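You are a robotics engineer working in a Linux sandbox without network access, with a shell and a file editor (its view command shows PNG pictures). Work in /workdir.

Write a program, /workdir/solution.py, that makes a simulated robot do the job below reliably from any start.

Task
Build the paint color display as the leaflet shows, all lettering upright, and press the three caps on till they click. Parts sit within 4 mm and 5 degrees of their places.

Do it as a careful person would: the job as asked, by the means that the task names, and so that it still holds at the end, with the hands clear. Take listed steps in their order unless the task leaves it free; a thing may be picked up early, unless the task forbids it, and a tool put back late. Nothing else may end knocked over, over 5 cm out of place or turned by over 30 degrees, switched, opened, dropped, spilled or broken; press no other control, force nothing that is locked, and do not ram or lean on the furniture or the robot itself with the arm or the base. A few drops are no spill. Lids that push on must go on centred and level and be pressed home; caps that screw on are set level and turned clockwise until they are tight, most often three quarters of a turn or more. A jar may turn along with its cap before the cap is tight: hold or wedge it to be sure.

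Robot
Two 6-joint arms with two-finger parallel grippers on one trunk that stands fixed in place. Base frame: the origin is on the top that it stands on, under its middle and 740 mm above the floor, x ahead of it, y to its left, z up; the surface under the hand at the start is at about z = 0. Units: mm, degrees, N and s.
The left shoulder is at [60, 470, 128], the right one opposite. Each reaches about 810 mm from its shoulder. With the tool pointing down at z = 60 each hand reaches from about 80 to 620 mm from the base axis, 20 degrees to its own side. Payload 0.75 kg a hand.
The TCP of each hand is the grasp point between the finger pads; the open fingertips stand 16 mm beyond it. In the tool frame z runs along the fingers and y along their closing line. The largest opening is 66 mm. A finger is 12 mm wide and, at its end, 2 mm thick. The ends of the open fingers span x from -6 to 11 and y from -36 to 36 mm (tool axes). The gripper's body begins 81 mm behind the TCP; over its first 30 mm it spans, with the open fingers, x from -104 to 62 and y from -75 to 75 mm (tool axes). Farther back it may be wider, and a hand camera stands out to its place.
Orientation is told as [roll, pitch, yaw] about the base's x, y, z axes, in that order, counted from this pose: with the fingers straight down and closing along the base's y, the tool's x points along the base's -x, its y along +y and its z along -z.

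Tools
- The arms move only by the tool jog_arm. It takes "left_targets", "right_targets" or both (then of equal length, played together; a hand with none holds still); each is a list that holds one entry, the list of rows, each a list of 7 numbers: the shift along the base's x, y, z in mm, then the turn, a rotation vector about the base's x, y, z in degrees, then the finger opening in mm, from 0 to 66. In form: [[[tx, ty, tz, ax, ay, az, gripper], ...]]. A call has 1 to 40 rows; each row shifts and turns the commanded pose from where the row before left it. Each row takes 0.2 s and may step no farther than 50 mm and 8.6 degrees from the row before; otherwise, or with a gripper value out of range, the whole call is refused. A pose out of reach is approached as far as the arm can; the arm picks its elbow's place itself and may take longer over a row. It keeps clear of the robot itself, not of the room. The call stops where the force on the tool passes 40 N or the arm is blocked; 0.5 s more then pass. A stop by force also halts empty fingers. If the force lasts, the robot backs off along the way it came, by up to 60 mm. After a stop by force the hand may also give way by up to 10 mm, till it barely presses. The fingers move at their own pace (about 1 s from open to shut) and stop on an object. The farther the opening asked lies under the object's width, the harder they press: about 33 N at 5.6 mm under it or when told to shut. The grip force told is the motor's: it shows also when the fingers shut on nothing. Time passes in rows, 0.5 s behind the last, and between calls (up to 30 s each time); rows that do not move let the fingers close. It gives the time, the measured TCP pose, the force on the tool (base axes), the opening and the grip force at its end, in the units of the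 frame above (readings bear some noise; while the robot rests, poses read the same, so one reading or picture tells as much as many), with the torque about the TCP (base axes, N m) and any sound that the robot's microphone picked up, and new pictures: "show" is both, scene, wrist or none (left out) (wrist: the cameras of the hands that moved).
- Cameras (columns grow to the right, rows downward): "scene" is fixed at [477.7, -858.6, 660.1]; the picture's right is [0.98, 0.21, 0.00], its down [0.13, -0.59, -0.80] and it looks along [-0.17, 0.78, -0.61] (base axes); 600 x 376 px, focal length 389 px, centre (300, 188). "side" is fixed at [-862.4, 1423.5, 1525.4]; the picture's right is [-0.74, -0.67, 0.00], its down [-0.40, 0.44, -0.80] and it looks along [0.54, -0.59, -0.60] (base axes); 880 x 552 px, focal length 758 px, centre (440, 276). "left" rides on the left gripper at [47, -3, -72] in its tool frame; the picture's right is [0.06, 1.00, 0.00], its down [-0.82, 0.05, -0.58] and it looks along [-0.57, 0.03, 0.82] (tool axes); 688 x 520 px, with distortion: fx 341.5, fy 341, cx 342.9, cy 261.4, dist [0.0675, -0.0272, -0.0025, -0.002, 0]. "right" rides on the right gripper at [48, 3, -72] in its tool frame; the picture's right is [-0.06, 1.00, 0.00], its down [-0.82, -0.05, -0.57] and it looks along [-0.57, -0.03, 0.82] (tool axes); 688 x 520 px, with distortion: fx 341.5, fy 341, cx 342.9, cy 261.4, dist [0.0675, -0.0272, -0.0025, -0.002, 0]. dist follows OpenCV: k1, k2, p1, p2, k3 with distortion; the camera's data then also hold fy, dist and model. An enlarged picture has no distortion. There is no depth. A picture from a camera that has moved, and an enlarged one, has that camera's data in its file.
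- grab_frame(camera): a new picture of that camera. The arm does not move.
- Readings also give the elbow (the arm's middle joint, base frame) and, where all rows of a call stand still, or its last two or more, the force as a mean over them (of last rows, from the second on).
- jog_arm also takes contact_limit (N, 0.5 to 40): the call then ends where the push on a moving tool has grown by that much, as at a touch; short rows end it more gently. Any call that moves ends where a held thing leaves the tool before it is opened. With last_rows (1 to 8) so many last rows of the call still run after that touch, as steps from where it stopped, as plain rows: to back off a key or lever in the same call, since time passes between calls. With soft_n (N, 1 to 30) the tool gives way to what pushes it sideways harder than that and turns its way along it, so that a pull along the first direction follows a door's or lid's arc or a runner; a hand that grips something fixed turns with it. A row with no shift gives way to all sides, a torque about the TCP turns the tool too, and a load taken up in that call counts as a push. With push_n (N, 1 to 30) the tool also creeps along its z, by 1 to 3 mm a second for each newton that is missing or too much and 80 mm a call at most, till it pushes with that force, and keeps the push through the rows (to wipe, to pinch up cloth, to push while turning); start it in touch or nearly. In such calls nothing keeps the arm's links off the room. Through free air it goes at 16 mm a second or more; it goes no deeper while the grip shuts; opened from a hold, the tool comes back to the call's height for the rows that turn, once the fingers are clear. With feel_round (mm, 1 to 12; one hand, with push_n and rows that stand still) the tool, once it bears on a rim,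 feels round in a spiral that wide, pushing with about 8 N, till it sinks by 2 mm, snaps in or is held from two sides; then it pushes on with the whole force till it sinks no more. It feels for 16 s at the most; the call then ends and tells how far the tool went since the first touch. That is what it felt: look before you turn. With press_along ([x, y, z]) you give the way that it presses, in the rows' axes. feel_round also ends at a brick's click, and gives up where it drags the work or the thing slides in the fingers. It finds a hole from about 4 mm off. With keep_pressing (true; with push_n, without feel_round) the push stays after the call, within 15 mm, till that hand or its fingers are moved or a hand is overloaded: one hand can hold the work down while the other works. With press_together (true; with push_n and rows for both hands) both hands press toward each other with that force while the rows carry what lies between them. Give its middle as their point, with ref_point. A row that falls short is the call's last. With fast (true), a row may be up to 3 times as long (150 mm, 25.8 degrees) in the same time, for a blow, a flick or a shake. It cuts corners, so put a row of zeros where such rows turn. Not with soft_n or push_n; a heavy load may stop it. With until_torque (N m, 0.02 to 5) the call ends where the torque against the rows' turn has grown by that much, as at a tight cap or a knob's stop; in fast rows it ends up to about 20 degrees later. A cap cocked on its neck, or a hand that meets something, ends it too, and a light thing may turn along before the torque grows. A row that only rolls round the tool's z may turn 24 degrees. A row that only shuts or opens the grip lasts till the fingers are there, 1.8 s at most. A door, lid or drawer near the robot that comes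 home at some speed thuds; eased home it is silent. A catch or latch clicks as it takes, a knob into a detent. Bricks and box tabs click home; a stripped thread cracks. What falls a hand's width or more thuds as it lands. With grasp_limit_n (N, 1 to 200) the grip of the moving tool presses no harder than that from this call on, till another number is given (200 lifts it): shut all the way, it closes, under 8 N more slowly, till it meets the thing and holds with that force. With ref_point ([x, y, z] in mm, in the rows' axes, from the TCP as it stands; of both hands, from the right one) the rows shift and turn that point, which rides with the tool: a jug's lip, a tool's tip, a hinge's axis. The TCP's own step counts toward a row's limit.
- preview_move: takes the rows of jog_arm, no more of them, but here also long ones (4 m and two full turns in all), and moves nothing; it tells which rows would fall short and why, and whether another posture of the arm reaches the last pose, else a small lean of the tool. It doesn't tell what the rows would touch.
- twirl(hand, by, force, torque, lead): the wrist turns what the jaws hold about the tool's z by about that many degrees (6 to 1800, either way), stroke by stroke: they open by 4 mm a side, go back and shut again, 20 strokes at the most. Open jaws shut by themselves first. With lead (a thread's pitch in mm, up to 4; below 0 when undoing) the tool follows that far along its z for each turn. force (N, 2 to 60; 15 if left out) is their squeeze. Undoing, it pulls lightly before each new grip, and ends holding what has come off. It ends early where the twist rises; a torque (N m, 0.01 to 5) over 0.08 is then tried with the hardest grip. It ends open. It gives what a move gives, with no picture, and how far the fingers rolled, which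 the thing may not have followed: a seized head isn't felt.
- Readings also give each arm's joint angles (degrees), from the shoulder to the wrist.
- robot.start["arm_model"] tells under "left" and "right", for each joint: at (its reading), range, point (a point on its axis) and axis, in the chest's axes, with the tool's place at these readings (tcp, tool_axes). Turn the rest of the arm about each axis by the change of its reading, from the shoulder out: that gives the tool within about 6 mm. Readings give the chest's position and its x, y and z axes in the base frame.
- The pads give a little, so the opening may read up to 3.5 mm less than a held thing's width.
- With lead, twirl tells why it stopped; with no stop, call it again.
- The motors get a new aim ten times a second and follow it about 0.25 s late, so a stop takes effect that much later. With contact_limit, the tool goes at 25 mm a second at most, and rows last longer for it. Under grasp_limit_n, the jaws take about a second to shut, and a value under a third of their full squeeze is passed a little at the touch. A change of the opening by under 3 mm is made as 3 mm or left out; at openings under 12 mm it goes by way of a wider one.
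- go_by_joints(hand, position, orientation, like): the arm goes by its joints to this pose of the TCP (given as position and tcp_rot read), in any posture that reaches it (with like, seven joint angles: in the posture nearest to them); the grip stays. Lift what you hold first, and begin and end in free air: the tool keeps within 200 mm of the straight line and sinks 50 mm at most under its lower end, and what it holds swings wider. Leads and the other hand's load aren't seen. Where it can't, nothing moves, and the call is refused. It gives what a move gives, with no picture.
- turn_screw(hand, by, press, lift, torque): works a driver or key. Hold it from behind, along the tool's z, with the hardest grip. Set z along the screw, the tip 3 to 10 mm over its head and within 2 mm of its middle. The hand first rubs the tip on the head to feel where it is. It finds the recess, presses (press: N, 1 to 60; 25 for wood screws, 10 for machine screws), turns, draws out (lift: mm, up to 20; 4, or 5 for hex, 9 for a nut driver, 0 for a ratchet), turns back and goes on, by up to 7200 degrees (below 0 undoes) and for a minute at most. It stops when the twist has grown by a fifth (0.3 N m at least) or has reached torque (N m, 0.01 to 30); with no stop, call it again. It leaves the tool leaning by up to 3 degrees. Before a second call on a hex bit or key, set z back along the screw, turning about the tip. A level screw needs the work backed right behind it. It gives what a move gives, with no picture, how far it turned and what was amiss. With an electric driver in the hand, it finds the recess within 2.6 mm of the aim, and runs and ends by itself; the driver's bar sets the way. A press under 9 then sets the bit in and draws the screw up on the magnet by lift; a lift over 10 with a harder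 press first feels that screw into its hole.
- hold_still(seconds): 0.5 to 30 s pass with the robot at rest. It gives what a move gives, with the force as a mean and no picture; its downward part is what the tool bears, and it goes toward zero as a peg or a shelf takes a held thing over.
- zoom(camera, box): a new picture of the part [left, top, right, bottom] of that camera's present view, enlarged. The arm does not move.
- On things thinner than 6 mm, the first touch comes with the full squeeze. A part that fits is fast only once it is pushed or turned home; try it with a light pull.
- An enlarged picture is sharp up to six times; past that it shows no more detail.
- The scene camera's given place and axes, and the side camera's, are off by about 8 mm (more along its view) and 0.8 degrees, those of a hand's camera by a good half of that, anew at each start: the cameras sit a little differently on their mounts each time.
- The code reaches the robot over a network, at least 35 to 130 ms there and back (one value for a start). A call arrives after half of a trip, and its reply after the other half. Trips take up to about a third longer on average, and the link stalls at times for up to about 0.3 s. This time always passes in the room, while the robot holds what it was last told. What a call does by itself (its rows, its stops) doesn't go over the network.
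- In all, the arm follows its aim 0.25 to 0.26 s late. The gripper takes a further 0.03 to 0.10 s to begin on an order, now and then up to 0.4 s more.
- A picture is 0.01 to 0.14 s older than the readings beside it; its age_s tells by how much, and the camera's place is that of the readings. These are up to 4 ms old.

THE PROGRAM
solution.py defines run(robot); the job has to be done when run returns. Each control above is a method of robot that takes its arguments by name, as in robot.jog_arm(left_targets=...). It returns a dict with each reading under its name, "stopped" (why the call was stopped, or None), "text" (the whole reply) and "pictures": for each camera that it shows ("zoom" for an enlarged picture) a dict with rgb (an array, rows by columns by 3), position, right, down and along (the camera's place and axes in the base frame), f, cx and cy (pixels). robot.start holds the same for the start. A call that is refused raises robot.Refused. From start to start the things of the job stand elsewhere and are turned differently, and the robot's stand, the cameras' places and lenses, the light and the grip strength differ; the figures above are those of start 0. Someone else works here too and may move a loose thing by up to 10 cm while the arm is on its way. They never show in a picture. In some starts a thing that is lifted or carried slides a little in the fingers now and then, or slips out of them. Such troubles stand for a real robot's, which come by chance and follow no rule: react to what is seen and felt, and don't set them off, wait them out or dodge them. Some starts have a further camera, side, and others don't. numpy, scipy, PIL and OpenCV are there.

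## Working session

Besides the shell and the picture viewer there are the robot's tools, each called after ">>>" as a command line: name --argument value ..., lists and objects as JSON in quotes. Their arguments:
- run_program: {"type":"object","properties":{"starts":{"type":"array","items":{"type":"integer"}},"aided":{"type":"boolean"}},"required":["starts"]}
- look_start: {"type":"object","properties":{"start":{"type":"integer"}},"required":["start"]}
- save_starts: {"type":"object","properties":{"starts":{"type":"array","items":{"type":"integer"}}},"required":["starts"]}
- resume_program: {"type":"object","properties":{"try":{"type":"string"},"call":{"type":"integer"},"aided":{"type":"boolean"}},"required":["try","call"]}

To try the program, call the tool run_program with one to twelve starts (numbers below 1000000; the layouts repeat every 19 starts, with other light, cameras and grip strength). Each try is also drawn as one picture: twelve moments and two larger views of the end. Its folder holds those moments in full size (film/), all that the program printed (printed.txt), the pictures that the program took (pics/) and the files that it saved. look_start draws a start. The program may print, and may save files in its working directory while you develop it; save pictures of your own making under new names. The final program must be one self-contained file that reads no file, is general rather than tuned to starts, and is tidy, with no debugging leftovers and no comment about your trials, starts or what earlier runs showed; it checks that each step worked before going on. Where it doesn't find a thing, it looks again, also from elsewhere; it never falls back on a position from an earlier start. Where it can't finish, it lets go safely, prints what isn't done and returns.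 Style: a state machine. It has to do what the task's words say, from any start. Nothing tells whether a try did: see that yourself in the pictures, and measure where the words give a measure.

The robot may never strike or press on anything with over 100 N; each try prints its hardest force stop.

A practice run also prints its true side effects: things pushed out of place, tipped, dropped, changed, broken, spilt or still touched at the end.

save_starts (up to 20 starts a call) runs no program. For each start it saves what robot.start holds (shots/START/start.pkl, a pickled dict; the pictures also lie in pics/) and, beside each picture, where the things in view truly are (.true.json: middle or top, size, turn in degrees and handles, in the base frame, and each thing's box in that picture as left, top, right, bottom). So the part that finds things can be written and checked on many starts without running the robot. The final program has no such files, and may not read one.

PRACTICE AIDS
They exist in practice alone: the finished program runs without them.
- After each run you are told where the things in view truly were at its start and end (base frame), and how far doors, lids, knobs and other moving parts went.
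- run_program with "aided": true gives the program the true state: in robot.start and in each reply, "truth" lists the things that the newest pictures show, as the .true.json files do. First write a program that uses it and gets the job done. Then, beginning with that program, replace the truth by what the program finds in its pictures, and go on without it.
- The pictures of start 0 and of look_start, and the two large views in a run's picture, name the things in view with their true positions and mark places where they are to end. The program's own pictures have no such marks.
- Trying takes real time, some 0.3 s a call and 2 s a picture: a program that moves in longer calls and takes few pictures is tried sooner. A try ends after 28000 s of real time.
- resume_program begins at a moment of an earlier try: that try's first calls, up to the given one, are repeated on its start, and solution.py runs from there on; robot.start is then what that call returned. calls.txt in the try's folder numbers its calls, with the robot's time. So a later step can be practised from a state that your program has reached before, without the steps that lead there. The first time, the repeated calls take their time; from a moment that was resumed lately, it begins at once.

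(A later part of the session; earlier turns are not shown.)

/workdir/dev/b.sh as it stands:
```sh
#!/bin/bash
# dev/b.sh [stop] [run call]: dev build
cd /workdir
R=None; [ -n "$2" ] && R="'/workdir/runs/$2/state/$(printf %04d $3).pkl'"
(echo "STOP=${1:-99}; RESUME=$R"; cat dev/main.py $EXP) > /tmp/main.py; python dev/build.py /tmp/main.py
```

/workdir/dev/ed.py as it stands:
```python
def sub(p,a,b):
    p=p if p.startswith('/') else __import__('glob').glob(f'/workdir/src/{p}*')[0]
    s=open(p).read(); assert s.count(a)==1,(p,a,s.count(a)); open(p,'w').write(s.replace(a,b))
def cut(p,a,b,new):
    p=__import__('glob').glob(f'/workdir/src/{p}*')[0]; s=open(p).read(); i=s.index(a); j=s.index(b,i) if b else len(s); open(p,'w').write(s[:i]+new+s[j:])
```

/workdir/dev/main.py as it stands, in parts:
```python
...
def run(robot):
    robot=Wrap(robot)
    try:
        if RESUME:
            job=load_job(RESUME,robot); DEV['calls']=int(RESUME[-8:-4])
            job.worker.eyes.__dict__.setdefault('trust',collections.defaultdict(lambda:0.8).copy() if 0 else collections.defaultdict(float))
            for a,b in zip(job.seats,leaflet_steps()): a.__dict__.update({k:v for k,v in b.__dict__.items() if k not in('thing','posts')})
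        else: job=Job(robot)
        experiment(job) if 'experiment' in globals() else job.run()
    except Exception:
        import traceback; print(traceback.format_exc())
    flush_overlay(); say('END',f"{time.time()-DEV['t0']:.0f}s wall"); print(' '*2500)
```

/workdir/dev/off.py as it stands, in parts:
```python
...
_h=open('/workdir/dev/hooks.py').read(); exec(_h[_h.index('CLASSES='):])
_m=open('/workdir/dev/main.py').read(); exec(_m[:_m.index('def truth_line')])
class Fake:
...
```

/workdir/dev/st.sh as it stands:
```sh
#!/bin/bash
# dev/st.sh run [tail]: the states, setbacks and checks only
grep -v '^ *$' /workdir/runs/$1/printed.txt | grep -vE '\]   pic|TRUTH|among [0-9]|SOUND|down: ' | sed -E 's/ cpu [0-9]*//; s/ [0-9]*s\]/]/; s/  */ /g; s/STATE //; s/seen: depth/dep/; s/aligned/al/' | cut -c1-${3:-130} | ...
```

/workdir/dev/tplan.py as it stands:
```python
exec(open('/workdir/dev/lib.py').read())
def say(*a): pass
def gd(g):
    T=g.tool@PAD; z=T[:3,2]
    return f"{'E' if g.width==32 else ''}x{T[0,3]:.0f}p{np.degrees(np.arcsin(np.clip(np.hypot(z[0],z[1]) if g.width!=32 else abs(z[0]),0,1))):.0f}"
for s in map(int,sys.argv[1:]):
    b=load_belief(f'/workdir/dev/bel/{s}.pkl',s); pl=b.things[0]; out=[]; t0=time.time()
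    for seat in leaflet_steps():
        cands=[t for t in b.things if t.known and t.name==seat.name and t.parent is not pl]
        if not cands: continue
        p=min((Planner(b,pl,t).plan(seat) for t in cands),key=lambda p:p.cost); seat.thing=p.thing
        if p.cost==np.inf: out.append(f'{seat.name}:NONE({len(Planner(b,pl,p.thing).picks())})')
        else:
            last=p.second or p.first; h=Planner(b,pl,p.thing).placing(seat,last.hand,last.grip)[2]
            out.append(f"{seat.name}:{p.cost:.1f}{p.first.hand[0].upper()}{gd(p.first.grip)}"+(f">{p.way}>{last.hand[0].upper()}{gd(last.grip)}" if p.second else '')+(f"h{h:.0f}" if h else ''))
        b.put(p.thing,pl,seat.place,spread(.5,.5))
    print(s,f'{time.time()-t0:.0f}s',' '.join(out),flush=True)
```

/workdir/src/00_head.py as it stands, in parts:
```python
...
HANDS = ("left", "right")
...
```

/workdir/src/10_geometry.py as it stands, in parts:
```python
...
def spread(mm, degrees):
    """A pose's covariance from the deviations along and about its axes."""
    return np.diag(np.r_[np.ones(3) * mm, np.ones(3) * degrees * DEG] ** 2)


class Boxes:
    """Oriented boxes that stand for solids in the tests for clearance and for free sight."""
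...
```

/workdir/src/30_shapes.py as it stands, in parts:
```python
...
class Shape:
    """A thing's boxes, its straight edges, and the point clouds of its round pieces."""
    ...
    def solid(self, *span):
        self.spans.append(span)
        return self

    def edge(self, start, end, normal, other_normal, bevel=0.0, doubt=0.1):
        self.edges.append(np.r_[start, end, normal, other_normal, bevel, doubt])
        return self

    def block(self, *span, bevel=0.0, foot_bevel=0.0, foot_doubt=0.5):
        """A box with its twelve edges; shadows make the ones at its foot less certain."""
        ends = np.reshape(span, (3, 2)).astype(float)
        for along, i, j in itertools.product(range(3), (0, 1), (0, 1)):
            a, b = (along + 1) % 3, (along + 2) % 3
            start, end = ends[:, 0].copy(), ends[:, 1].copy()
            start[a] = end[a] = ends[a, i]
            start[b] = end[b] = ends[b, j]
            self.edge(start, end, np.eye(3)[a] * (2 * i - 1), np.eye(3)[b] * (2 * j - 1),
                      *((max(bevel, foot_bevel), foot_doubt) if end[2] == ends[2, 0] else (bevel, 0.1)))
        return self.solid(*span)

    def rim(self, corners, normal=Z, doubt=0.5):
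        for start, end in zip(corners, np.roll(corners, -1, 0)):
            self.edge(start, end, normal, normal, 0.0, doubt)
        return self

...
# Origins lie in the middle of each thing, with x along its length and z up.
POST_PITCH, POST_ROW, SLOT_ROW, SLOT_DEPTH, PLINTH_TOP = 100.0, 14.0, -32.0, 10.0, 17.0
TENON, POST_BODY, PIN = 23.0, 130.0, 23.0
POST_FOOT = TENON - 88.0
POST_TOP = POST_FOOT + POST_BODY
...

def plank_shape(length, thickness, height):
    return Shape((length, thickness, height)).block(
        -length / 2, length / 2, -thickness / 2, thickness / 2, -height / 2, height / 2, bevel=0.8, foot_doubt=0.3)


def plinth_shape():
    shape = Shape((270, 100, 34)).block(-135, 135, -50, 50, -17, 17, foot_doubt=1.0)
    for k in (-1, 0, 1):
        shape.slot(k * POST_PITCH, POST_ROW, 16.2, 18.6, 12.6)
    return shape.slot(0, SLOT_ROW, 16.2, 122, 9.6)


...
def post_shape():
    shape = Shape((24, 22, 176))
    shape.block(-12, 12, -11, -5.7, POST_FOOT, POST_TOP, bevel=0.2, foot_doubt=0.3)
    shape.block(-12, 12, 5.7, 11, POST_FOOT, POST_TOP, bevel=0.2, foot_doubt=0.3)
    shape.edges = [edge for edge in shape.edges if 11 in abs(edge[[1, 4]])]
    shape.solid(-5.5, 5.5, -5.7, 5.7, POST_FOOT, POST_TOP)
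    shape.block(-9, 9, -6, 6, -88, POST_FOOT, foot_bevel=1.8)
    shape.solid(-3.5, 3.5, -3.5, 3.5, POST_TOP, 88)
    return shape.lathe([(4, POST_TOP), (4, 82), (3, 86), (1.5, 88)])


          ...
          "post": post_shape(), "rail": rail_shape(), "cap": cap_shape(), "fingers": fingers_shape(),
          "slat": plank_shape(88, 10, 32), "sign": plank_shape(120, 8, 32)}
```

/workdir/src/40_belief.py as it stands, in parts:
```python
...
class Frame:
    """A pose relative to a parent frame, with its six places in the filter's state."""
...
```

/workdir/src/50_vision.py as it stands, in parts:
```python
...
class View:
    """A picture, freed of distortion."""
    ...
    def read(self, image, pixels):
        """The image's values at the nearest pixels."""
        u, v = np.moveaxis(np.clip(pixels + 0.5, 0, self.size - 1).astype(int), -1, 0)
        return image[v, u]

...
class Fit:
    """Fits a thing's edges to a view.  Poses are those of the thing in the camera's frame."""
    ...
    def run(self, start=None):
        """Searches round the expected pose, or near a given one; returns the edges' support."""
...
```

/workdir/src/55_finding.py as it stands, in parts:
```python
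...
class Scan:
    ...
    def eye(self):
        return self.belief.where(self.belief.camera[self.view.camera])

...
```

View /tmp/m.png

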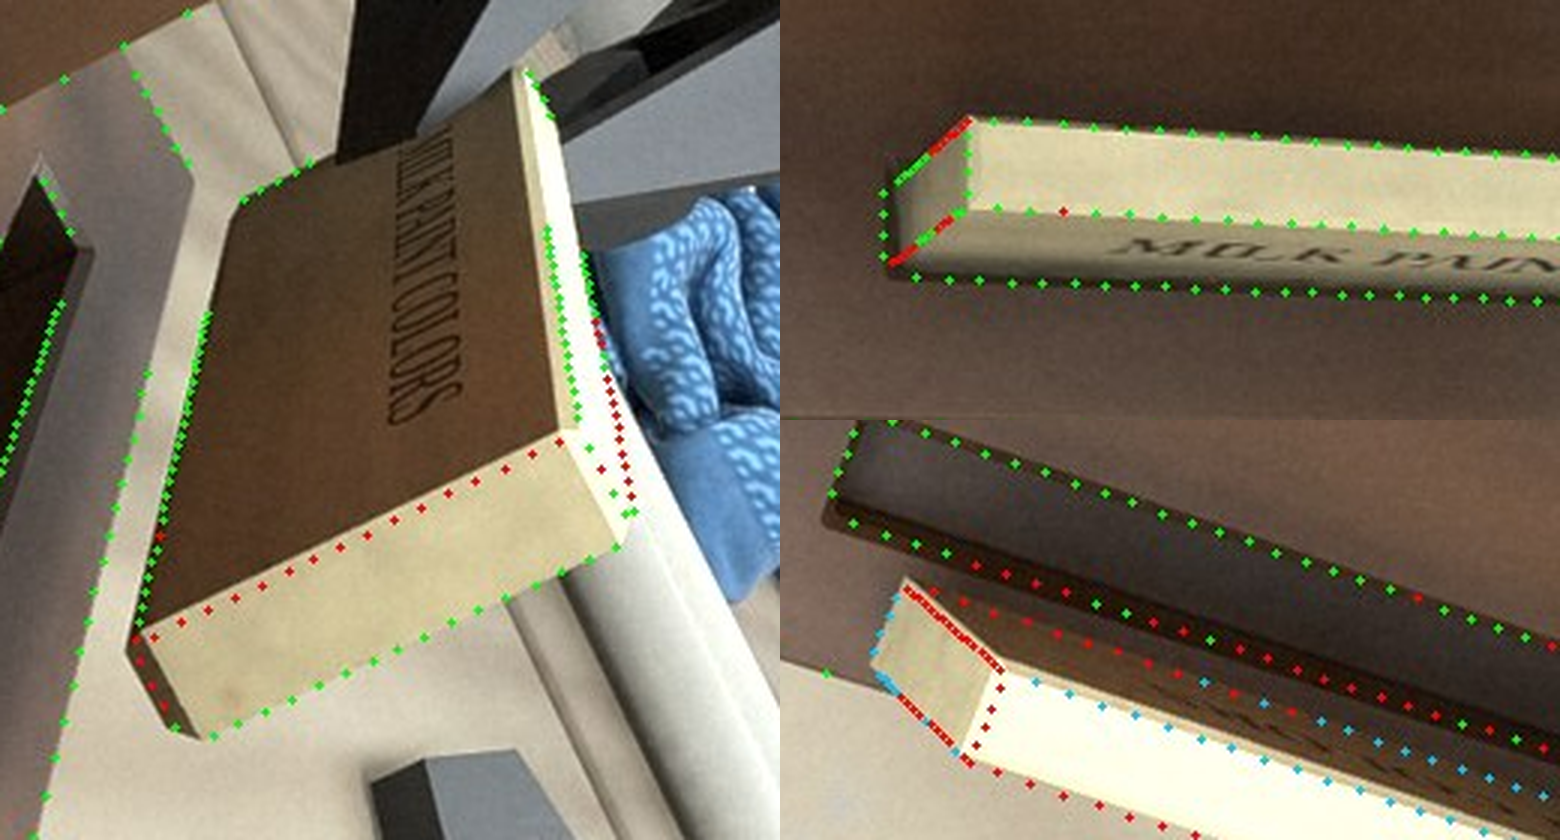

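```bash
cd /workdir; cat dev/pfit.py; du -sh runs; df -h /workdir | tail -1; ls runs/*/raw | wc -l
```

```text
from lib import *
from scipy.optimize import least_squares
def pfit(make,g0,gs,groups,rads=(8,5,3,2,2),show=None):
    """groups: list of (T0, sigma6, [views with .C and .screens(world Boxes)])"""
    g0=np.array(g0,float); n=len(g0); x=np.r_[g0,np.zeros(6*len(groups))]
    for rad in rads:
        sh=make(*x[:n]); A=[]; ims=[]
        for k,(T0,sg,views) in enumerate(groups):
            for v in views:
                Tw=T0@twist(x[n+6*k:n+6*k+6]); T=inv(v.C)@Tw; eye=inv(T)[:3,3]
                sc=v.f/np.linalg.norm(T[:3,3]); rows=sh.outline(eye,max(1,5/sc)); rows=rows[rows[:,9]<len(sh.edges)]
                if not len(rows): continue
                P=apply(T,rows[:,:3]); u=v.pixels(P)
                ok=(P[:,2]>25)&v.read(v.valid,u)&~v.screens.hide(v.C[:3,3],apply(Tw,rows[:,:3]),2.5)&~sh.boxes.grown(-.5).hide(eye,rows[:,:3])
                if ok.sum()<10: continue
                rows,P,u=rows[ok],P[ok],u[ok]; nn=unit(v.pixels(P+.1*rows[:,3:6]@T[:3,:3].T)-u)[:,::-1]*[1,-1]
                r=int(np.ceil(rad*max(1,sc/2))); off,st=v.steps(u,nn,r,3); m=np.where(st>.25,np.minimum(st,1)/(1+(off/r*2)**2),0); j=m.argmax(1); good=m.max(1)>0
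                c=u+nn*off[np.arange(len(j)),j][:,None]; e=rows[:,9].astype(int); E=np.array(sh.edges)[e]
                d=rows[:,:3]-E[:,:3]; inset=d-(d*rows[:,3:6]).sum(1)[:,None]*rows[:,3:6]
                A.append((k,v,e[good],c[good],(1/np.hypot(.25,rows[:,10]*sc)/np.sqrt(np.bincount(e)[e]))[good],inset[good],sc))
                if show and rad==rads[-1]:
                    im=bright(v)
                    for p,g in zip(u,good&(abs(off[np.arange(len(j)),j])<1.2)): cv2.circle(im,tuple(p.round().astype(int)),1,(0,255,0) if g else (255,0,0),-1)
                    ims.append(im)
        def res(x,parts=False):
            E=np.array(make(*x[:n]).edges); R=[(x[:n]-g0)/gs]+[x[n+6*k:n+6*k+6]/g[1] for k,g in enumerate(groups)]; out=[]
            for k,v,e,c,w,inset,sc in A:
                T=inv(v.C)@groups[k][0]@twist(x[n+6*k:n+6*k+6]); a,b=(apply(T,E[e,i:i+3]+inset) for i in(0,3))
                N=np.cross(a,b); d=(v.rays(c)*N).sum(1)/np.linalg.norm(N[:,:2],axis=1)*v.f; s=max(.6,rad/3); R.append(w*s*np.arcsinh(d/s))
            return np.concatenate(R)
        o=least_squares(res,x,max_nfev=5); x=o.x
    print('params',x[:n],'\n sd',np.sqrt(np.diag(np.linalg.inv(o.jac.T@o.jac)))[:n])
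    if show: montage([ims[i] for i in np.linspace(0,len(ims)-1,min(len(ims),show)).astype(int)],cols=3,maxw=2000)
    return x[:n],[g[0]@twist(x[n+6*k:n+6*k+6]) for k,g in enumerate(groups)]
1.6G	runs
/dev/vda        252G  3.3G   78G   4% /
504
```

```bash
cd /workdir; cat > /tmp/bev.py <<'EOF'
exec(open('/workdir/dev/lib.py').read())
def plank(L,t,h,bl_top,bl_bot,bv,be_top,be_bot):
    s=Shape((L,t,h)).block(-L/2,L/2,-t/2,t/2,-h/2,h/2,foot_doubt=.3)
    for e in s.edges:
        d=abs(e[3:6]-e[:3]).argmax(); top=e[2]>0
        e[12]=[bl_top if top else bl_bot, be_top if top else be_bot, bv][d]
    return s
items={'slat':[],'sign':[]}
for f in sorted(glob.glob('/workdir/runs/*/raw/*.pkl')):
    cam,ff,c,jpg,raw=pickle.load(open(f,'rb'))
    for name,kind,T,sup,ok,scr in raw:
        if kind in items and sup>.4 and ff/np.linalg.norm(T[:3,3])>3.2 and cam in HANDS:
            items[kind].append((f,T,scr))
print({k:len(v) for k,v in items.items()})
for kind,(L,t,h) in (('sign',(120,8,32)),('slat',(88,10,32))):
    its=items[kind][::max(1,len(items[kind])//40)]; views=[]
    for f,T,scr in its:
        cam,ff,c,jpg,raw=pickle.load(open(f,'rb')); views.append(View(cam,dict(f=ff,cx=c[0],cy=c[1],rgb=cv2.imdecode(jpg,1))))
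    def score(*b):
        sh=plank(L,t,h,*b); out=[]
        for (f,T,scr),v in zip(its,views):
            F=Fit.__new__(Fit); F.view=v; F.thing=Frame('x',None,None,None); F.thing.shape=sh; F.mask=np.zeros(v.rgb.shape[:2],bool)
            F.expected=F.pose=T; F.prior=spread(.7,.7); F.screens=Boxes(*scr); out.append(F.run())
        return np.mean(out)
    b=[.8]*5; print(kind,len(its),score(*b))
    for rep in range(2):
      for k in range(5):
        r={v:score(*(b[:k]+[v]+b[k+1:])) for v in (0,.4,.8,1.2,1.6)}; b[k]=max(r,key=r.get); print(k,np.round(list(r.values()),3),flush=True)
    print(b)
EOF
time python /tmp/bev.py
```

```text
{'slat': 150, 'sign': 24}
sign 24 0.6743460938170807
0 [0.68 0.68 0.67 0.67 0.69]
1 [0.67 0.68 0.69 0.68 0.67]
2 [0.72 0.7  0.69 0.67 0.66]
3 [0.72 0.72 0.72 0.72 0.73]
4 [0.73 0.73 0.73 0.73 0.72]
0 [0.71 0.71 0.69 0.7  0.73]
1 [0.72 0.73 0.73 0.72 0.7 ]
2 [0.73 0.7  0.69 0.68 0.66]
3 [0.72 0.72 0.72 0.72 0.73]
4 [0.73 0.73 0.73 0.73 0.72]
[1.6, 0.8, 0, 1.6, 1.2]
slat 50 0.7486725962869315
0 [0.68 0.71 0.75 0.69 0.68]
1 [0.67 0.72 0.75 0.74 0.72]
2 [0.72 0.76 0.75 0.71 0.7 ]
3 [0.75 0.75 0.76 0.75 0.75]
4 [0.75 0.75 0.76 0.76 0.75]
0 [0.69 0.72 0.76 0.7  0.69]
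1 [0.68 0.73 0.76 0.75 0.73]
2 [0.72 0.76 0.75 0.71 0.7 ]
3 [0.75 0.75 0.76 0.75 0.75]
4 [0.75 0.75 0.76 0.76 0.75]
[0.8, 0.8, 0.4, 0.8, 1.2]
real	1m14.808s
user	1m13.982s
sys	0m0.490s
```

```bash
cd /workdir; python - <<'EOF'
exec(open('dev/ed.py').read())
sub('30','POST_PITCH, POST_ROW, SLOT_ROW, SLOT_DEPTH, PLINTH_TOP = 100.0, 14.0, -32.0, 10.0, 17.0','POST_PITCH, POST_ROW, SLOT_ROW, SLOT_DEPTH, PLINTH_TOP = 100.0, 14.0, -32.0, 12.0, 17.0')
cut('30','    def block(self','    def rim(','''    def block(self, *span, bevels=(0.0, 0.0, 0.0), foot_doubt=0.5):
        """A box with the bevels of its foot, upright and top edges; shadows blur those at the foot."""
        ends = np.reshape(span, (3, 2)).astype(float)
        for along, i, j in itertools.product(range(3), (0, 1), (0, 1)):
            a, b = (along + 1) % 3, (along + 2) % 3
            start, end = ends[:, 0].copy(), ends[:, 1].copy()
            start[a] = end[a] = ends[a, i]
            start[b] = end[b] = ends[b, j]
            level = int(start[2] == ends[2, 1]) + int(end[2] == ends[2, 1])
            self.edge(start, end, np.eye(3)[a] * (2 * i - 1), np.eye(3)[b] * (2 * j - 1),
                      bevels[level], 0.1 if level else foot_doubt)
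        return self.solid(*span)

''')
cut('30','def plank_shape','def plinth_shape','''def plank_shape(length, thickness, height, bevels):
    return Shape((length, thickness, height)).block(
        -length / 2, length / 2, -thickness / 2, thickness / 2, -height / 2, height / 2, bevels=bevels, foot_doubt=0.3)


''')
sub('30','shape.block(-12, 12, -11, -5.7, POST_FOOT, POST_TOP, bevel=0.2, foot_doubt=0.3)','shape.block(-12, 12, -11, -5.7, POST_FOOT, POST_TOP, bevels=(0.2, 0.2, 0.2), foot_doubt=0.3)')
sub('30','shape.block(-12, 12, 5.7, 11, POST_FOOT, POST_TOP, bevel=0.2, foot_doubt=0.3)','shape.block(-12, 12, 5.7, 11, POST_FOOT, POST_TOP, bevels=(0.2, 0.2, 0.2), foot_doubt=0.3)')
sub('30','POST_FOOT, foot_bevel=1.8)','POST_FOOT, bevels=(1.8, 0.0, 0.0))')
sub('30','"slat": plank_shape(88, 10, 32), "sign": plank_shape(120, 8, 32)}','"slat": plank_shape(88, 10, 32, (0.8, 0.5, 0.8)), "sign": plank_shape(120, 8, 32, (1.0, 0.0, 1.4))}')
sub('/workdir/dev/main.py',"            job.worker.eyes.__dict__.setdefault('trust',collections.defaultdict(lambda:0.8).copy() if 0 else collections.defaultdict(float))\n","")
EOF
timeout 550 python dev/tplan.py 0 5 6 7 12 13 16 2>&1 | cut -c1-420; dev/b.sh
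```

```text
0 24s post:0.6Rx0p45 post:0.2Rx0p30 post:0.0Rx0p0 red:2.3Lx-10p36h95 black:4.3Lx30p24>air>REx-15p0h37 orange:1.8Lx10p36h64 blue:2.7Lx0p0>table>Rx-20p24h43 yellow:1.6Lx-10p24h33 green:2.5Lx-10p48h46 white:0.9Lx-10p24 pink:1.7Lx-10p12>table>Rx-10p24 rail:1.0Rx0p30 cap:0.5Lx0p15 cap:0.7Rx0p30 sign:2.8Rx0p0>table>Rx-55p60
5 33s post:0.1Rx0p15 post:0.0Rx0p0 post:0.0Rx0p0 red:2.8Lx0p0>table>Rx-10p12h59 black:2.9Lx10p36>table>Rx10p12h59 orange:2.2Lx0p12>table>Rx10p12h28 blue:0.6Rx10p12h28 yellow:0.1Rx-10p12 green:0.3Rx10p0h7 white:1.8Rx10p48h14 pink:0.3Rx0p24 rail:0.8Rx40p0 cap:0.5Rx0p15 cap:0.5Rx0p0 sign:4.1REx0p15>air>Lx-55p60
6 25s post:0.4Rx0p30 post:0.1Rx0p15 post:0.0Rx0p0 red:2.7Lx-10p36h95 black:2.8Lx0p0>table>Rx10p12h59 orange:2.1Lx10p36h64 blue:2.1Rx-10p36h64 yellow:1.4Lx10p36h33 green:1.5Lx0p0>table>Rx10p12 white:0.8Lx-10p36 pink:1.7Lx-20p36>table>Rx0p12 rail:0.6Rx0p15 cap:0.8Lx0p30 cap:0.5Rx0p15 sign:2.8Rx0p0>table>Lx55p60
7 14s post:0.2Rx0p30 post:0.0Rx0p0 post:0.0Rx0p0 red:1.8Rx-20p24h73 black:3.4Rx30p12>table>Rx10p12h59 orange:1.1Lx-20p24h43 blue:2.2Lx-10p36h78 yellow:0.5Lx20p24h7 green:1.5Lx10p36h46 white:0.2Lx10p24 pink:1.2Lx10p36h14 rail:0.4Rx20p0 cap:0.5Lx0p15 cap:0.5Rx0p15 sign:2.7Rx55p60
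12 25s post:0.0Rx0p0 post:0.1Rx0p15 post:0.3Rx0p30 red:2.7Rx-10p36h103 black:2.3Rx0p24h95 orange:2.3Lx-20p36>table>Rx10p12h28 blue:2.6Lx10p48h71 yellow:4.3LEx30p0>air>Rx-10p24h33 green:0.8Rx20p24h7 white:1.7Lx0p0>table>Rx10p0 pink:0.9Lx10p36h14 rail:0.5Rx0p15 cap:0.2Rx0p0 cap:0.5Rx0p15 sign:2.8Rx0p0>table>Lx55p60
13 13s post:0.2Rx0p30 post:0.1Rx0p15 post:0.0Rx0p0 red:1.3Lx-10p12h59 black:2.3Lx0p24h95 orange:0.7Lx10p12h28 blue:1.3Rx10p24h50 yellow:0.1Lx10p12 green:1.0Lx0p24h33 white:0.0Lx0p12 pink:0.0Rx0p0 rail:1.8Rx60p15 cap:0.8Rx0p30 cap:0.5Rx0p15 sign:3.3Rx0p15>table>Lx-55p60
16 25s post:0.6Rx0p45 post:0.2Rx0p30 post:0.0Rx0p0 red:1.7Lx-10p12h59 black:2.7Lx-10p36h95 orange:1.1Lx-10p12h21 blue:2.7Lx10p12>table>Rx20p24h35 yellow:0.2Lx-10p12 green:1.7Lx-10p36h39 white:0.2Lx0p12 pink:0.6Lx10p36 rail:0.8Lx0p30 cap:1.0Rx0p45 cap:0.7Rx0p30 sign:4.4LEx0p0>air>Rx-55p60
2444 lines
```

>>> run_program --starts '[43,44,50,45,51,54]' --aided true

```text
start 43: the program ran to its end; ended at 2362 s after 1148 calls; force stops 0; side effects: none; picture: runs/027_start43/film.png
truly, at the start (base frame, mm): display plinth middle [398.0, -163.0, 17.0], turned -88.0 degrees; title sign middle [174.0, -246.0, 12.0], turned 102.0 degrees; top rail middle [175.0, -189.0, 6.0], turned 139.0 degrees; grooved post middle [485.0, -357.0, 93.0], turned -96.0 degrees; grooved post middle [478.0, -423.0, 93.0], turned -96.0 degrees; grooved post middle [471.0, -488.0, 93.0], turned -96.0 degrees; red sample slat middle [326.0, 336.0, 16.0], turned -106.0 degrees; orange sample slat middle [486.0, 145.0, 16.0], turned -131.0 degrees; yellow sample slat middle [205.0, -64.0, 16.0], turned -16.0 degrees; white sample slat middle [292.0, 224.0, 22.0], turned -90.0 degrees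; black sample slat middle [456.0, 21.0, 16.0], turned 164.0 degrees; blue sample slat middle [141.0, 45.0, 16.0], turned 140.0 degrees; green sample slat middle [235.0, 52.0, 16.0], turned -103.0 degrees; pink sample slat middle [141.0, 130.0, 16.0], turned 134.0 degrees; china post cap middle [443.0, -564.0, 12.0], turned -169.0 degrees; china post cap middle [249.0, -325.0, 12.0], turned 94.0 degrees
truly, at the end (base frame, mm): display plinth middle [398.0, -162.0, 17.0], turned -88.0 degrees; title sign middle [366.0, -163.0, 38.0], turned -88.0 degrees; top rail middle [412.0, -162.0, 170.0], turned -88.0 degrees; grooved post middle [409.0, -62.0, 99.0], turned -90.0 degrees; grooved post middle [412.0, -162.0, 99.0], turned -88.0 degrees; grooved post middle [415.0, -262.0, 99.0], turned -88.0 degrees; red sample slat middle [410.0, -112.0, 50.0], turned -88.0 degrees; orange sample slat middle [411.0, -112.0, 82.0], turned -88.0 degrees; yellow sample slat middle [411.0, -112.0, 114.0], turned -89.0 degrees; white sample slat middle [411.0, -112.0, 146.0], turned -88.0 degrees; black sample slat middle [413.0, -211.0, 50.0], turned -88.0 degrees; blue sample slat middle [414.0, -212.0, 82.0], turned -88.0 degrees; green sample slat middle [413.0, -212.0, 114.0], turned -88.0 degrees; pink sample slat middle [413.0, -211.0, 146.0], turned 92.0 degrees; china post cap middle [412.0, -162.0, 188.0], turned -125.0 degrees; china post cap middle [415.0, -262.0, 188.0], turned -54.0 degrees

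start 44: the program ran to its end; ended at 1667 s after 819 calls; force stops 0; side effects: none; picture: runs/027_start44/film.png
truly, at the start (base frame, mm): display plinth middle [390.0, -74.0, 17.0], turned -91.0 degrees; title sign middle [225.0, -69.0, 28.0], turned 15.0 degrees; top rail middle [198.0, -36.0, 6.0], turned -66.0 degrees; grooved post middle [456.0, -276.0, 93.0], turned -91.0 degrees; grooved post middle [454.0, -342.0, 93.0], turned -91.0 degrees; grooved post middle [453.0, -408.0, 93.0], turned -91.0 degrees; red sample slat middle [480.0, 199.0, 16.0], turned 70.0 degrees; orange sample slat middle [365.0, 428.0, 16.0], turned 100.0 degrees; yellow sample slat middle [492.0, 314.0, 16.0], turned -75.0 degrees; white sample slat middle [214.0, 131.0, 16.0], turned -14.0 degrees; black sample slat middle [488.0, 431.0, 16.0], turned -141.0 degrees; blue sample slat middle [109.0, 173.0, 16.0], turned -47.0 degrees; green sample slat middle [387.0, 112.0, 16.0], turned -24.0 degrees; pink sample slat middle [204.0, 350.0, 16.0], turned 80.0 degrees; china post cap middle [636.0, -331.0, 12.0], turned 18.0 degrees; china post cap middle [112.0, -189.0, 12.0], turned 97.0 degrees
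truly, at the end (base frame, mm): display plinth middle [393.0, -65.0, 17.0], turned -91.0 degrees; title sign middle [225.0, -69.0, 28.0], turned 15.0 degrees; top rail middle [198.0, -36.0, 6.0], turned -66.0 degrees; grooved post middle [406.0, -65.0, 99.0], turned -91.0 degrees; grooved post middle [405.0, -165.0, 99.0], turned -91.0 degrees; grooved post middle [408.0, 35.0, 99.0], turned -91.0 degrees; red sample slat middle [407.0, -15.0, 50.0], turned 89.0 degrees; orange sample slat middle [407.0, -15.0, 82.0], turned -91.0 degrees; yellow sample slat middle [407.0, -15.0, 114.0], turned -91.0 degrees; white sample slat middle [407.0, -16.0, 146.0], turned 89.0 degrees; black sample slat middle [406.0, -115.0, 50.0], turned 90.0 degrees; blue sample slat middle [406.0, -115.0, 82.0], turned -90.0 degrees; green sample slat middle [406.0, -115.0, 114.0], turned 90.0 degrees; pink sample slat middle [405.0, -116.0, 162.0], turned 89.0 degrees; china post cap middle [636.0, -331.0, 12.0], turned 18.0 degrees; china post cap middle [112.0, -189.0, 12.0], turned 97.0 degrees

start 50: the program ran to its end; ended at 1740 s after 805 calls; force stops 0; side effects: none; picture: runs/027_start50/film.png
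truly, at the start (base frame, mm): display plinth middle [413.0, -84.0, 17.0], turned 88.0 degrees; title sign middle [277.0, -97.0, 28.0], turned 162.0 degrees; top rail middle [268.0, -132.0, 6.0], turned 90.0 degrees; grooved post middle [320.0, -309.0, 93.0], turned -90.0 degrees; grooved post middle [320.0, -375.0, 93.0], turned -90.0 degrees; grooved post middle [320.0, -441.0, 93.0], turned -90.0 degrees; red sample slat middle [240.0, 190.0, 16.0], turned 72.0 degrees; orange sample slat middle [135.0, 304.0, 16.0], turned 175.0 degrees; yellow sample slat middle [452.0, 91.0, 5.0], turned 13.0 degrees; white sample slat middle [292.0, 274.0, 22.0], turned -90.0 degrees; black sample slat middle [139.0, 159.0, 16.0], turned 96.0 degrees; blue sample slat middle [489.0, 363.0, 16.0], turned -30.0 degrees; green sample slat middle [253.0, 55.0, 16.0], turned 137.0 degrees; pink sample slat middle [552.0, 231.0, 16.0], turned 76.0 degrees; china post cap middle [129.0, -13.0, 12.0], turned -100.0 degrees; china post cap middle [518.0, -428.0, 12.0], turned -20.0 degrees
truly, at the end (base frame, mm): display plinth middle [412.0, -83.0, 17.0], turned 88.0 degrees; title sign middle [277.0, -97.0, 28.0], turned 162.0 degrees; top rail middle [268.0, -132.0, 6.0], turned 90.0 degrees; grooved post middle [394.0, -185.0, 99.0], turned 88.0 degrees; grooved post middle [398.0, -81.0, 99.0], turned 88.0 degrees; grooved post middle [402.0, 20.0, 99.0], turned -92.0 degrees; red sample slat middle [396.0, -131.0, 50.0], turned 88.0 degrees; orange sample slat middle [396.0, -131.0, 82.0], turned 88.0 degrees; yellow sample slat middle [395.0, -130.0, 114.0], turned 86.0 degrees; white sample slat middle [292.0, 274.0, 22.0], turned -90.0 degrees; black sample slat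 middle [400.0, -31.0, 50.0], turned 88.0 degrees; blue sample slat middle [400.0, -31.0, 82.0], turned -92.0 degrees; green sample slat middle [401.0, -30.0, 134.0], turned 88.0 degrees; pink sample slat middle [552.0, 231.0, 16.0], turned 76.0 degrees; china post cap middle [129.0, -13.0, 12.0], turned -100.0 degrees; china post cap middle [518.0, -428.0, 12.0], turned -20.0 degrees

start 45: the program ran to its end; ended at 1691 s after 809 calls; force stops 0; side effects: none; picture: runs/027_start45/film.png
truly, at the start (base frame, mm): display plinth middle [298.0, -50.0, 17.0], turned -91.0 degrees; title sign middle [126.0, -273.0, 16.0], turned -49.0 degrees; top rail middle [206.0, -53.0, 6.0], turned -86.0 degrees; grooved post middle [429.0, -345.0, 93.0], turned -97.0 degrees; grooved post middle [421.0, -410.0, 93.0], turned -97.0 degrees; grooved post middle [413.0, -476.0, 93.0], turned -97.0 degrees; red sample slat middle [117.0, -133.0, 16.0], turned -10.0 degrees; orange sample slat middle [490.0, 186.0, 16.0], turned 173.0 degrees; yellow sample slat middle [420.0, 123.0, 16.0], turned -92.0 degrees; white sample slat middle [453.0, 348.0, 16.0], turned 123.0 degrees; black sample slat middle [400.0, -52.0, 16.0], turned -92.0 degrees; blue sample slat middle [219.0, 392.0, 16.0], turned 134.0 degrees; green sample slat middle [416.0, 235.0, 16.0], turned 89.0 degrees; pink sample slat middle [39.0, 302.0, 16.0], turned -22.0 degrees; china post cap middle [90.0, -78.0, 12.0], turned 140.0 degrees; china post cap middle [387.0, -166.0, 12.0], turned 149.0 degrees
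truly, at the end (base frame, mm): display plinth middle [298.0, -50.0, 17.0], turned -91.0 degrees; title sign middle [266.0, -49.0, 38.0], turned 89.0 degrees; top rail middle [312.0, -50.0, 170.0], turned 89.0 degrees; grooved post middle [312.0, -50.0, 99.0], turned -91.0 degrees; grooved post middle [314.0, 50.0, 99.0], turned -91.0 degrees; grooved post middle [311.0, -150.0, 99.0], turned -91.0 degrees; red sample slat middle [313.0, 1.0, 50.0], turned -91.0 degrees; orange sample slat middle [313.0, 0.0, 82.0], turned 89.0 degrees; yellow sample slat middle [313.0, 0.0, 114.0], turned -91.0 degrees; white sample slat middle [313.0, 0.0, 146.0], turned 89.0 degrees; black sample slat middle [312.0, -100.0, 50.0], turned -90.0 degrees; blue sample slat middle [312.0, -99.0, 82.0], turned -91.0 degrees; green sample slat middle [312.0, -99.0, 114.0], turned 90.0 degrees; pink sample slat middle [312.0, -100.0, 146.0], turned 90.0 degrees; china post cap middle [314.0, 50.0, 188.0], turned -72.0 degrees; china post cap middle [312.0, -50.0, 188.0], turned 28.0 degrees

start 51: the program ran to its end; ended at 1825 s after 868 calls; force stops 0; side effects: pressed on wally+ with the arm or base; picture: runs/027_start51/film.png
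truly, at the start (base frame, mm): display plinth middle [251.0, -14.0, 17.0], turned -92.0 degrees; title sign middle [60.0, -195.0, 16.0], turned -153.0 degrees; top rail middle [83.0, -16.0, 6.0], turned -89.0 degrees; grooved post middle [390.0, -230.0, 93.0], turned -102.0 degrees; grooved post middle [376.0, -294.0, 93.0], turned -102.0 degrees; grooved post middle [362.0, -359.0, 93.0], turned -102.0 degrees; red sample slat middle [497.0, 355.0, 16.0], turned -29.0 degrees; orange sample slat middle [119.0, 219.0, 16.0], turned 89.0 degrees; yellow sample slat middle [53.0, 230.0, 16.0], turned 67.0 degrees; white sample slat middle [153.0, 65.0, 16.0], turned -98.0 degrees; black sample slat middle [481.0, 244.0, 16.0], turned -3.0 degrees; blue sample slat middle [350.0, -20.0, 16.0], turned 102.0 degrees; green sample slat middle [283.0, 449.0, 16.0], turned -37.0 degrees; pink sample slat middle [142.0, -63.0, 16.0], turned 106.0 degrees; china post cap middle [421.0, -483.0, 12.0], turned -128.0 degrees; china post cap middle [159.0, -153.0, 12.0], turned -64.0 degrees
truly, at the end (base frame, mm): display plinth middle [252.0, -15.0, 17.0], turned -93.0 degrees; title sign middle [221.0, -14.0, 38.0], turned -93.0 degrees; top rail middle [266.0, -16.0, 170.0], turned -93.0 degrees; grooved post middle [266.0, -16.0, 99.0], turned 87.0 degrees; grooved post middle [262.0, -116.0, 99.0], turned 87.0 degrees; grooved post middle [271.0, 84.0, 99.0], turned -93.0 degrees; red sample slat middle [269.0, 35.0, 50.0], turned 87.0 degrees; orange sample slat middle [269.0, 34.0, 82.0], turned -93.0 degrees; yellow sample slat middle [269.0, 33.0, 114.0], turned -93.0 degrees; white sample slat middle [269.0, 33.0, 146.0], turned -93.0 degrees; black sample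 slat middle [264.0, -65.0, 50.0], turned -93.0 degrees; blue sample slat middle [264.0, -66.0, 82.0], turned 88.0 degrees; green sample slat middle [264.0, -66.0, 114.0], turned 88.0 degrees; pink sample slat middle [264.0, -66.0, 146.0], turned 87.0 degrees; china post cap middle [266.0, -16.0, 188.0], turned 99.0 degrees; china post cap middle [271.0, 84.0, 188.0], turned 28.0 degrees

start 54: the program ran to its end; ended at 881 s after 431 calls; force stops 0; side effects: none; picture: runs/027_start54/film.png
truly, at the start (base frame, mm): display plinth middle [349.0, -6.0, 17.0], turned -76.0 degrees; title sign middle [189.0, -26.0, 4.0], turned -102.0 degrees; top rail middle [177.0, 71.0, 6.0], turned -122.0 degrees; grooved post middle [327.0, -207.0, 93.0], turned -84.0 degrees; grooved post middle [334.0, -273.0, 93.0], turned -84.0 degrees; grooved post middle [340.0, -338.0, 93.0], turned -84.0 degrees; red sample slat middle [284.0, 266.0, 22.0], turned -90.0 degrees; orange sample slat middle [326.0, 374.0, 22.0], turned -90.0 degrees; yellow sample slat middle [471.0, 310.0, 16.0], turned 37.0 degrees; white sample slat middle [294.0, 493.0, 16.0], turned -42.0 degrees; black sample slat middle [505.0, 404.0, 16.0], turned 149.0 degrees; blue sample slat middle [467.0, 86.0, 16.0], turned -101.0 degrees; green sample slat middle [173.0, 341.0, 16.0], turned 51.0 degrees; pink sample slat middle [72.0, 217.0, 16.0], turned 159.0 degrees; china post cap middle [181.0, -236.0, 12.0], turned -26.0 degrees; china post cap middle [330.0, -465.0, 12.0], turned -47.0 degrees
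truly, at the end (base frame, mm): display plinth middle [349.0, -6.0, 17.0], turned -76.0 degrees; title sign middle [189.0, -26.0, 4.0], turned -102.0 degrees; top rail middle [177.0, 71.0, 6.0], turned -122.0 degrees; grooved post middle [363.0, -2.0, 99.0], turned -76.0 degrees; grooved post middle [386.0, -100.0, 99.0], turned 103.0 degrees; grooved post middle [339.0, 95.0, 99.0], turned -76.0 degrees; red sample slat middle [350.0, 45.0, 50.0], turned 104.0 degrees; orange sample slat middle [351.0, 46.0, 82.0], turned 104.0 degrees; yellow sample slat middle [471.0, 310.0, 16.0], turned 37.0 degrees; white sample slat middle [294.0, 493.0, 16.0], turned -42.0 degrees; black sample slat middle [375.0, -51.0, 50.0], turned 104.0 degrees; blue sample slat middle [485.0, 51.0, 5.0], turned -90.0 degrees; green sample slat middle [173.0, 341.0, 16.0], turned 51.0 degrees; pink sample slat middle [72.0, 217.0, 16.0], turned 159.0 degrees; china post cap middle [181.0, -236.0, 12.0], turned -26.0 degrees; china post cap middle [330.0, -465.0, 12.0], turned -47.0 degrees
```

```bash
cd /workdir; for s in 44 50; do echo "=== $s"; dev/st.sh 027_start$s 45; done
```

```text
=== 44
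[404] al 0.27 h 4.8 sd [0.34 0.52 0.49]
[406] dep 5.9 [ 0.13 -0.33 60.15 0.48 0.49 0.28]
[410] check 7 yellow
[411] CHECK [ 0.07 0.29 0.38 0.77 -0.31 -0.16]
[411] pick 8 green green 1.5 Lx0p0 table Rx10p12
[422] set_down 8 green green 1.5 Lx-1p0 table Rx10p12
[431] pick 8 green green 0.1 Rx10p12 seat 
[444] insert 8 green green 0.0 Rx9p11 seat 
[470] al 0.23 h 5.9 sd [0.61 0.19 0.2 ]
[472] dep 5.4 [-1.03 0.13 60.63 -0.63 0.37 -0.24]
[476] check 8 green
[477] CHECK [-0. -0.14 0.36 -0.96 0.2 0.05]
[477] pick 9 white white 0.7 Lx10p36 seat 
[488] insert 9 white white 0.3 Lx10p36 seat 
[516] al 0.44 h 2.5 sd [0.61 0.8 0.77]
[518] dep 7.1 [-0.98 -0.78 26.9 0.51 0.33 -0.05]
[522] check 9 white
[523] CHECK [-0.31 -0.74 0.29 0.63 1.04 0.74]
[523] pick 10 pink pink 3.0 Lx20p48 seat 
[534] insert 10 pink pink 2.1 Lx21p48 seat 
[565] al 2.71 h 8.1 sd [1.21 0.88 1.74]
[567] dep -7.7 [ 1.84 -1.53 41.68 -0.21 0.13 -0.16]
the pink did not enter
[567] recover 10 pink
[568] hand_over 10 pink pink 2.7 Lx18p72 air Rx-20p12
[582] insert 10 pink pink 0.0 Rx-19p12 seat 
the pink is not seen over its place
[603] recover 10 pink
[603] insert 10 pink pink 0.1 Rx-20p11 seat 
[630] al 0.32 h 16.6 sd [0.63 0.65 0.7 ]
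[632] dep 4.5 [ 0.89 1.17 29.52 -1.09 -1.29 -0.04]
[637] check 10 pink
the pink is not in its place
[649] recover 10 pink
[649] search 10 pink
[673] pick 10 pink pink 1.3 Rx10p24 seat 
the pink is not where it was
[689] recover 10 pink
[689] search 10 pink
[755] search 10 pink
[817] let_go 10 pink
[817] finish 10 pink
[819] report 10 pink
not done: pink, rail, cap, cap, cap, sign
[819] END 1331s wall
=== 50
[256] dep 5.4 [ -0.77 -0.13 124.57 -0.82 -0.53 0.11]
[260] check 4 black
[261] CHECK [ 0.12 0.28 0.34 -0.29 -0.23 0.39]
[261] pick 5 orange orange 2.3 Lx20p36 table Rx-10p12
[270] set_down 5 orange orange 2.1 Lx20p37 table Rx-10p12
[277] pick 5 orange orange 0.6 Rx-10p12 seat 
[290] insert 5 orange orange 0.6 Rx-10p12 seat 
[308] al 0.28 h 9.4 sd [0.39 0.44 0.38]
[310] dep 7.7 [ 0.06 0.15 90.28 -1.34 -1.4 0.2 ]
[314] check 5 orange
[315] CHECK [-0.17 -0.6 0.64 0.28 0.6 -0.14]
[315] pick 6 blue blue 2.7 Lx10p48 seat 
[325] insert 6 blue blue 1.6 Lx11p48 seat 
[343] al 0.36 h 2.6 sd [0.34 0.3 0.34]
[345] dep 6.6 [ 0.35 0.95 91.38 -0.22 0.58 -0.18]
[349] check 6 blue
[350] CHECK [ 0.11 0.07 -0.36 -0.29 -0.13 -0.2 ]
[350] pick 7 yellow yellow 4.2 LEx-30p0 air Rx10p24
[356] pick 7 yellow yellow 4.3 LEx30p0 air Rx-10p24
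[365] insert 7 yellow yellow 2.9 LEx29p0 seat 
[405] al 3.53 h -8.4 sd [0.42 0.51 0.92]
[407] dep 3.2 [ 4.3 2.12 62.85 0.1 0.15 0.48]
[411] check 7 yellow
[415] CHECK [-0.04 0.19 4.69 -0.98 -1.19 -0.03]
the yellow is not home yet
[415] press 7 yellow
[425] check 7 yellow
[429] CHECK [-0. -0.05 0.33 -0.86 -0.34 -0.09]
[429] pick 8 green green 0.7 Rx-20p24 seat 
[442] insert 8 green green 0.4 Rx-20p23 seat 
[465] al 0.31 h 7.6 sd [0.59 0.54 0.68]
[467] dep 6.5 [-0.91 0.27 59.49 -0.51 -1.13 -0.09]
[471] check 8 green
the green is not in its place
[483] recover 8 green
[483] search 8 green
[551] search 8 green
[621] search 8 green
[684] search 8 green
[747] search 8 green
[801] let_go 8 green
[801] finish 8 green
[805] report 8 green
not done: green, white, pink, rail, cap, cap, cap, sign
[805] END 1310s wall
```

```bash
cd /workdir; echo "=== 54"; dev/st.sh 027_start54 45; for s in 43 45 51; do echo "=== $s"; grep -vE '^\[|^ *$' runs/027_start$s/printed.txt; done
```

```text
=== 54
[338] dep 4.5 [ -0.42 0.49 125.47 0.13 -0.61 0.02]
[342] check 4 black
[343] CHECK [-0.37 0.94 2.89 -1.23 0.17 -0.52]
the black is not home yet
[343] press 4 black
[355] check 4 black
[360] CHECK [-0.24 -0.01 0.47 -1.1 0.15 -0.12]
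[360] pick 5 orange orange 1.1 Lx10p12 seat 
[371] insert 5 orange orange 0.7 Lx10p12 seat 
[396] al 0.38 h 15.5 sd [0.3 0.79 0.43]
[398] dep 9.2 [ 1.4 0.01 88.84 0.03 1.54 0.32]
[402] check 5 orange
[403] CHECK [-0.06 -0.16 -0.25 1.23 0.03 0.12]
[403] pick 6 blue blue 2.6 Lx-10p12 table Rx20p24
[415] set_down 6 blue blue 2.6 Lx-9p12 table Rx20p24
[418] STOPPED stopped in row 10 (left hand): the held thing left the tool; the commanded pose is now the measured one
the left arm stopped: stopped in row 10 (left hand): the held thing left the tool; the commanded pose is now the measured one
[418] recover 6 blue
the blue has slipped out
[418] search 6 blue
no way to move the blue
[427] recover 6 blue
no way to move the blue
[427] recover 6 blue
no way to move the blue
[427] recover 6 blue
no way to move the blue
[427] recover 6 blue
no way to move the blue
[427] recover 6 blue
no way to move the blue
[427] recover 6 blue
no way to move the blue
[427] recover 6 blue
no way to move the blue
[427] recover 6 blue
no way to move the blue
[427] recover 6 blue
no way to move the blue
[427] recover 6 blue
[427] let_go 6 blue
[427] finish 6 blue
[431] report 6 blue
not done: blue, yellow, green, white, pink, rail, cap, cap, cap, sign
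[431] END 721s wall
=== 43
the yellow is not home yet
the sign did not enter
the sign did not enter
the sign did not enter
the sign did not enter
the sign did not enter
the sign did not enter
the sign did not enter
the sign did not enter
the display is built
=== 45
the white has slid in the fingers
the white is not home yet
the right arm stopped: right hand out of reach, approached as far as the arm can
the display is built
=== 51
the white has slid in the fingers
the right arm stopped: stopped in row 1 (right hand): the arm was blocked (forearm on something outside); the commanded pose is now the measured one
the right arm stopped: stopped in row 3 (right hand): the arm was blocked (forearm on something outside); the commanded pose is now the measured one
the right arm stopped: stopped in row 21 (right hand): the arm was blocked (hand on something outside); the commanded pose is now the measured one
the sign did not enter
the display is built
```

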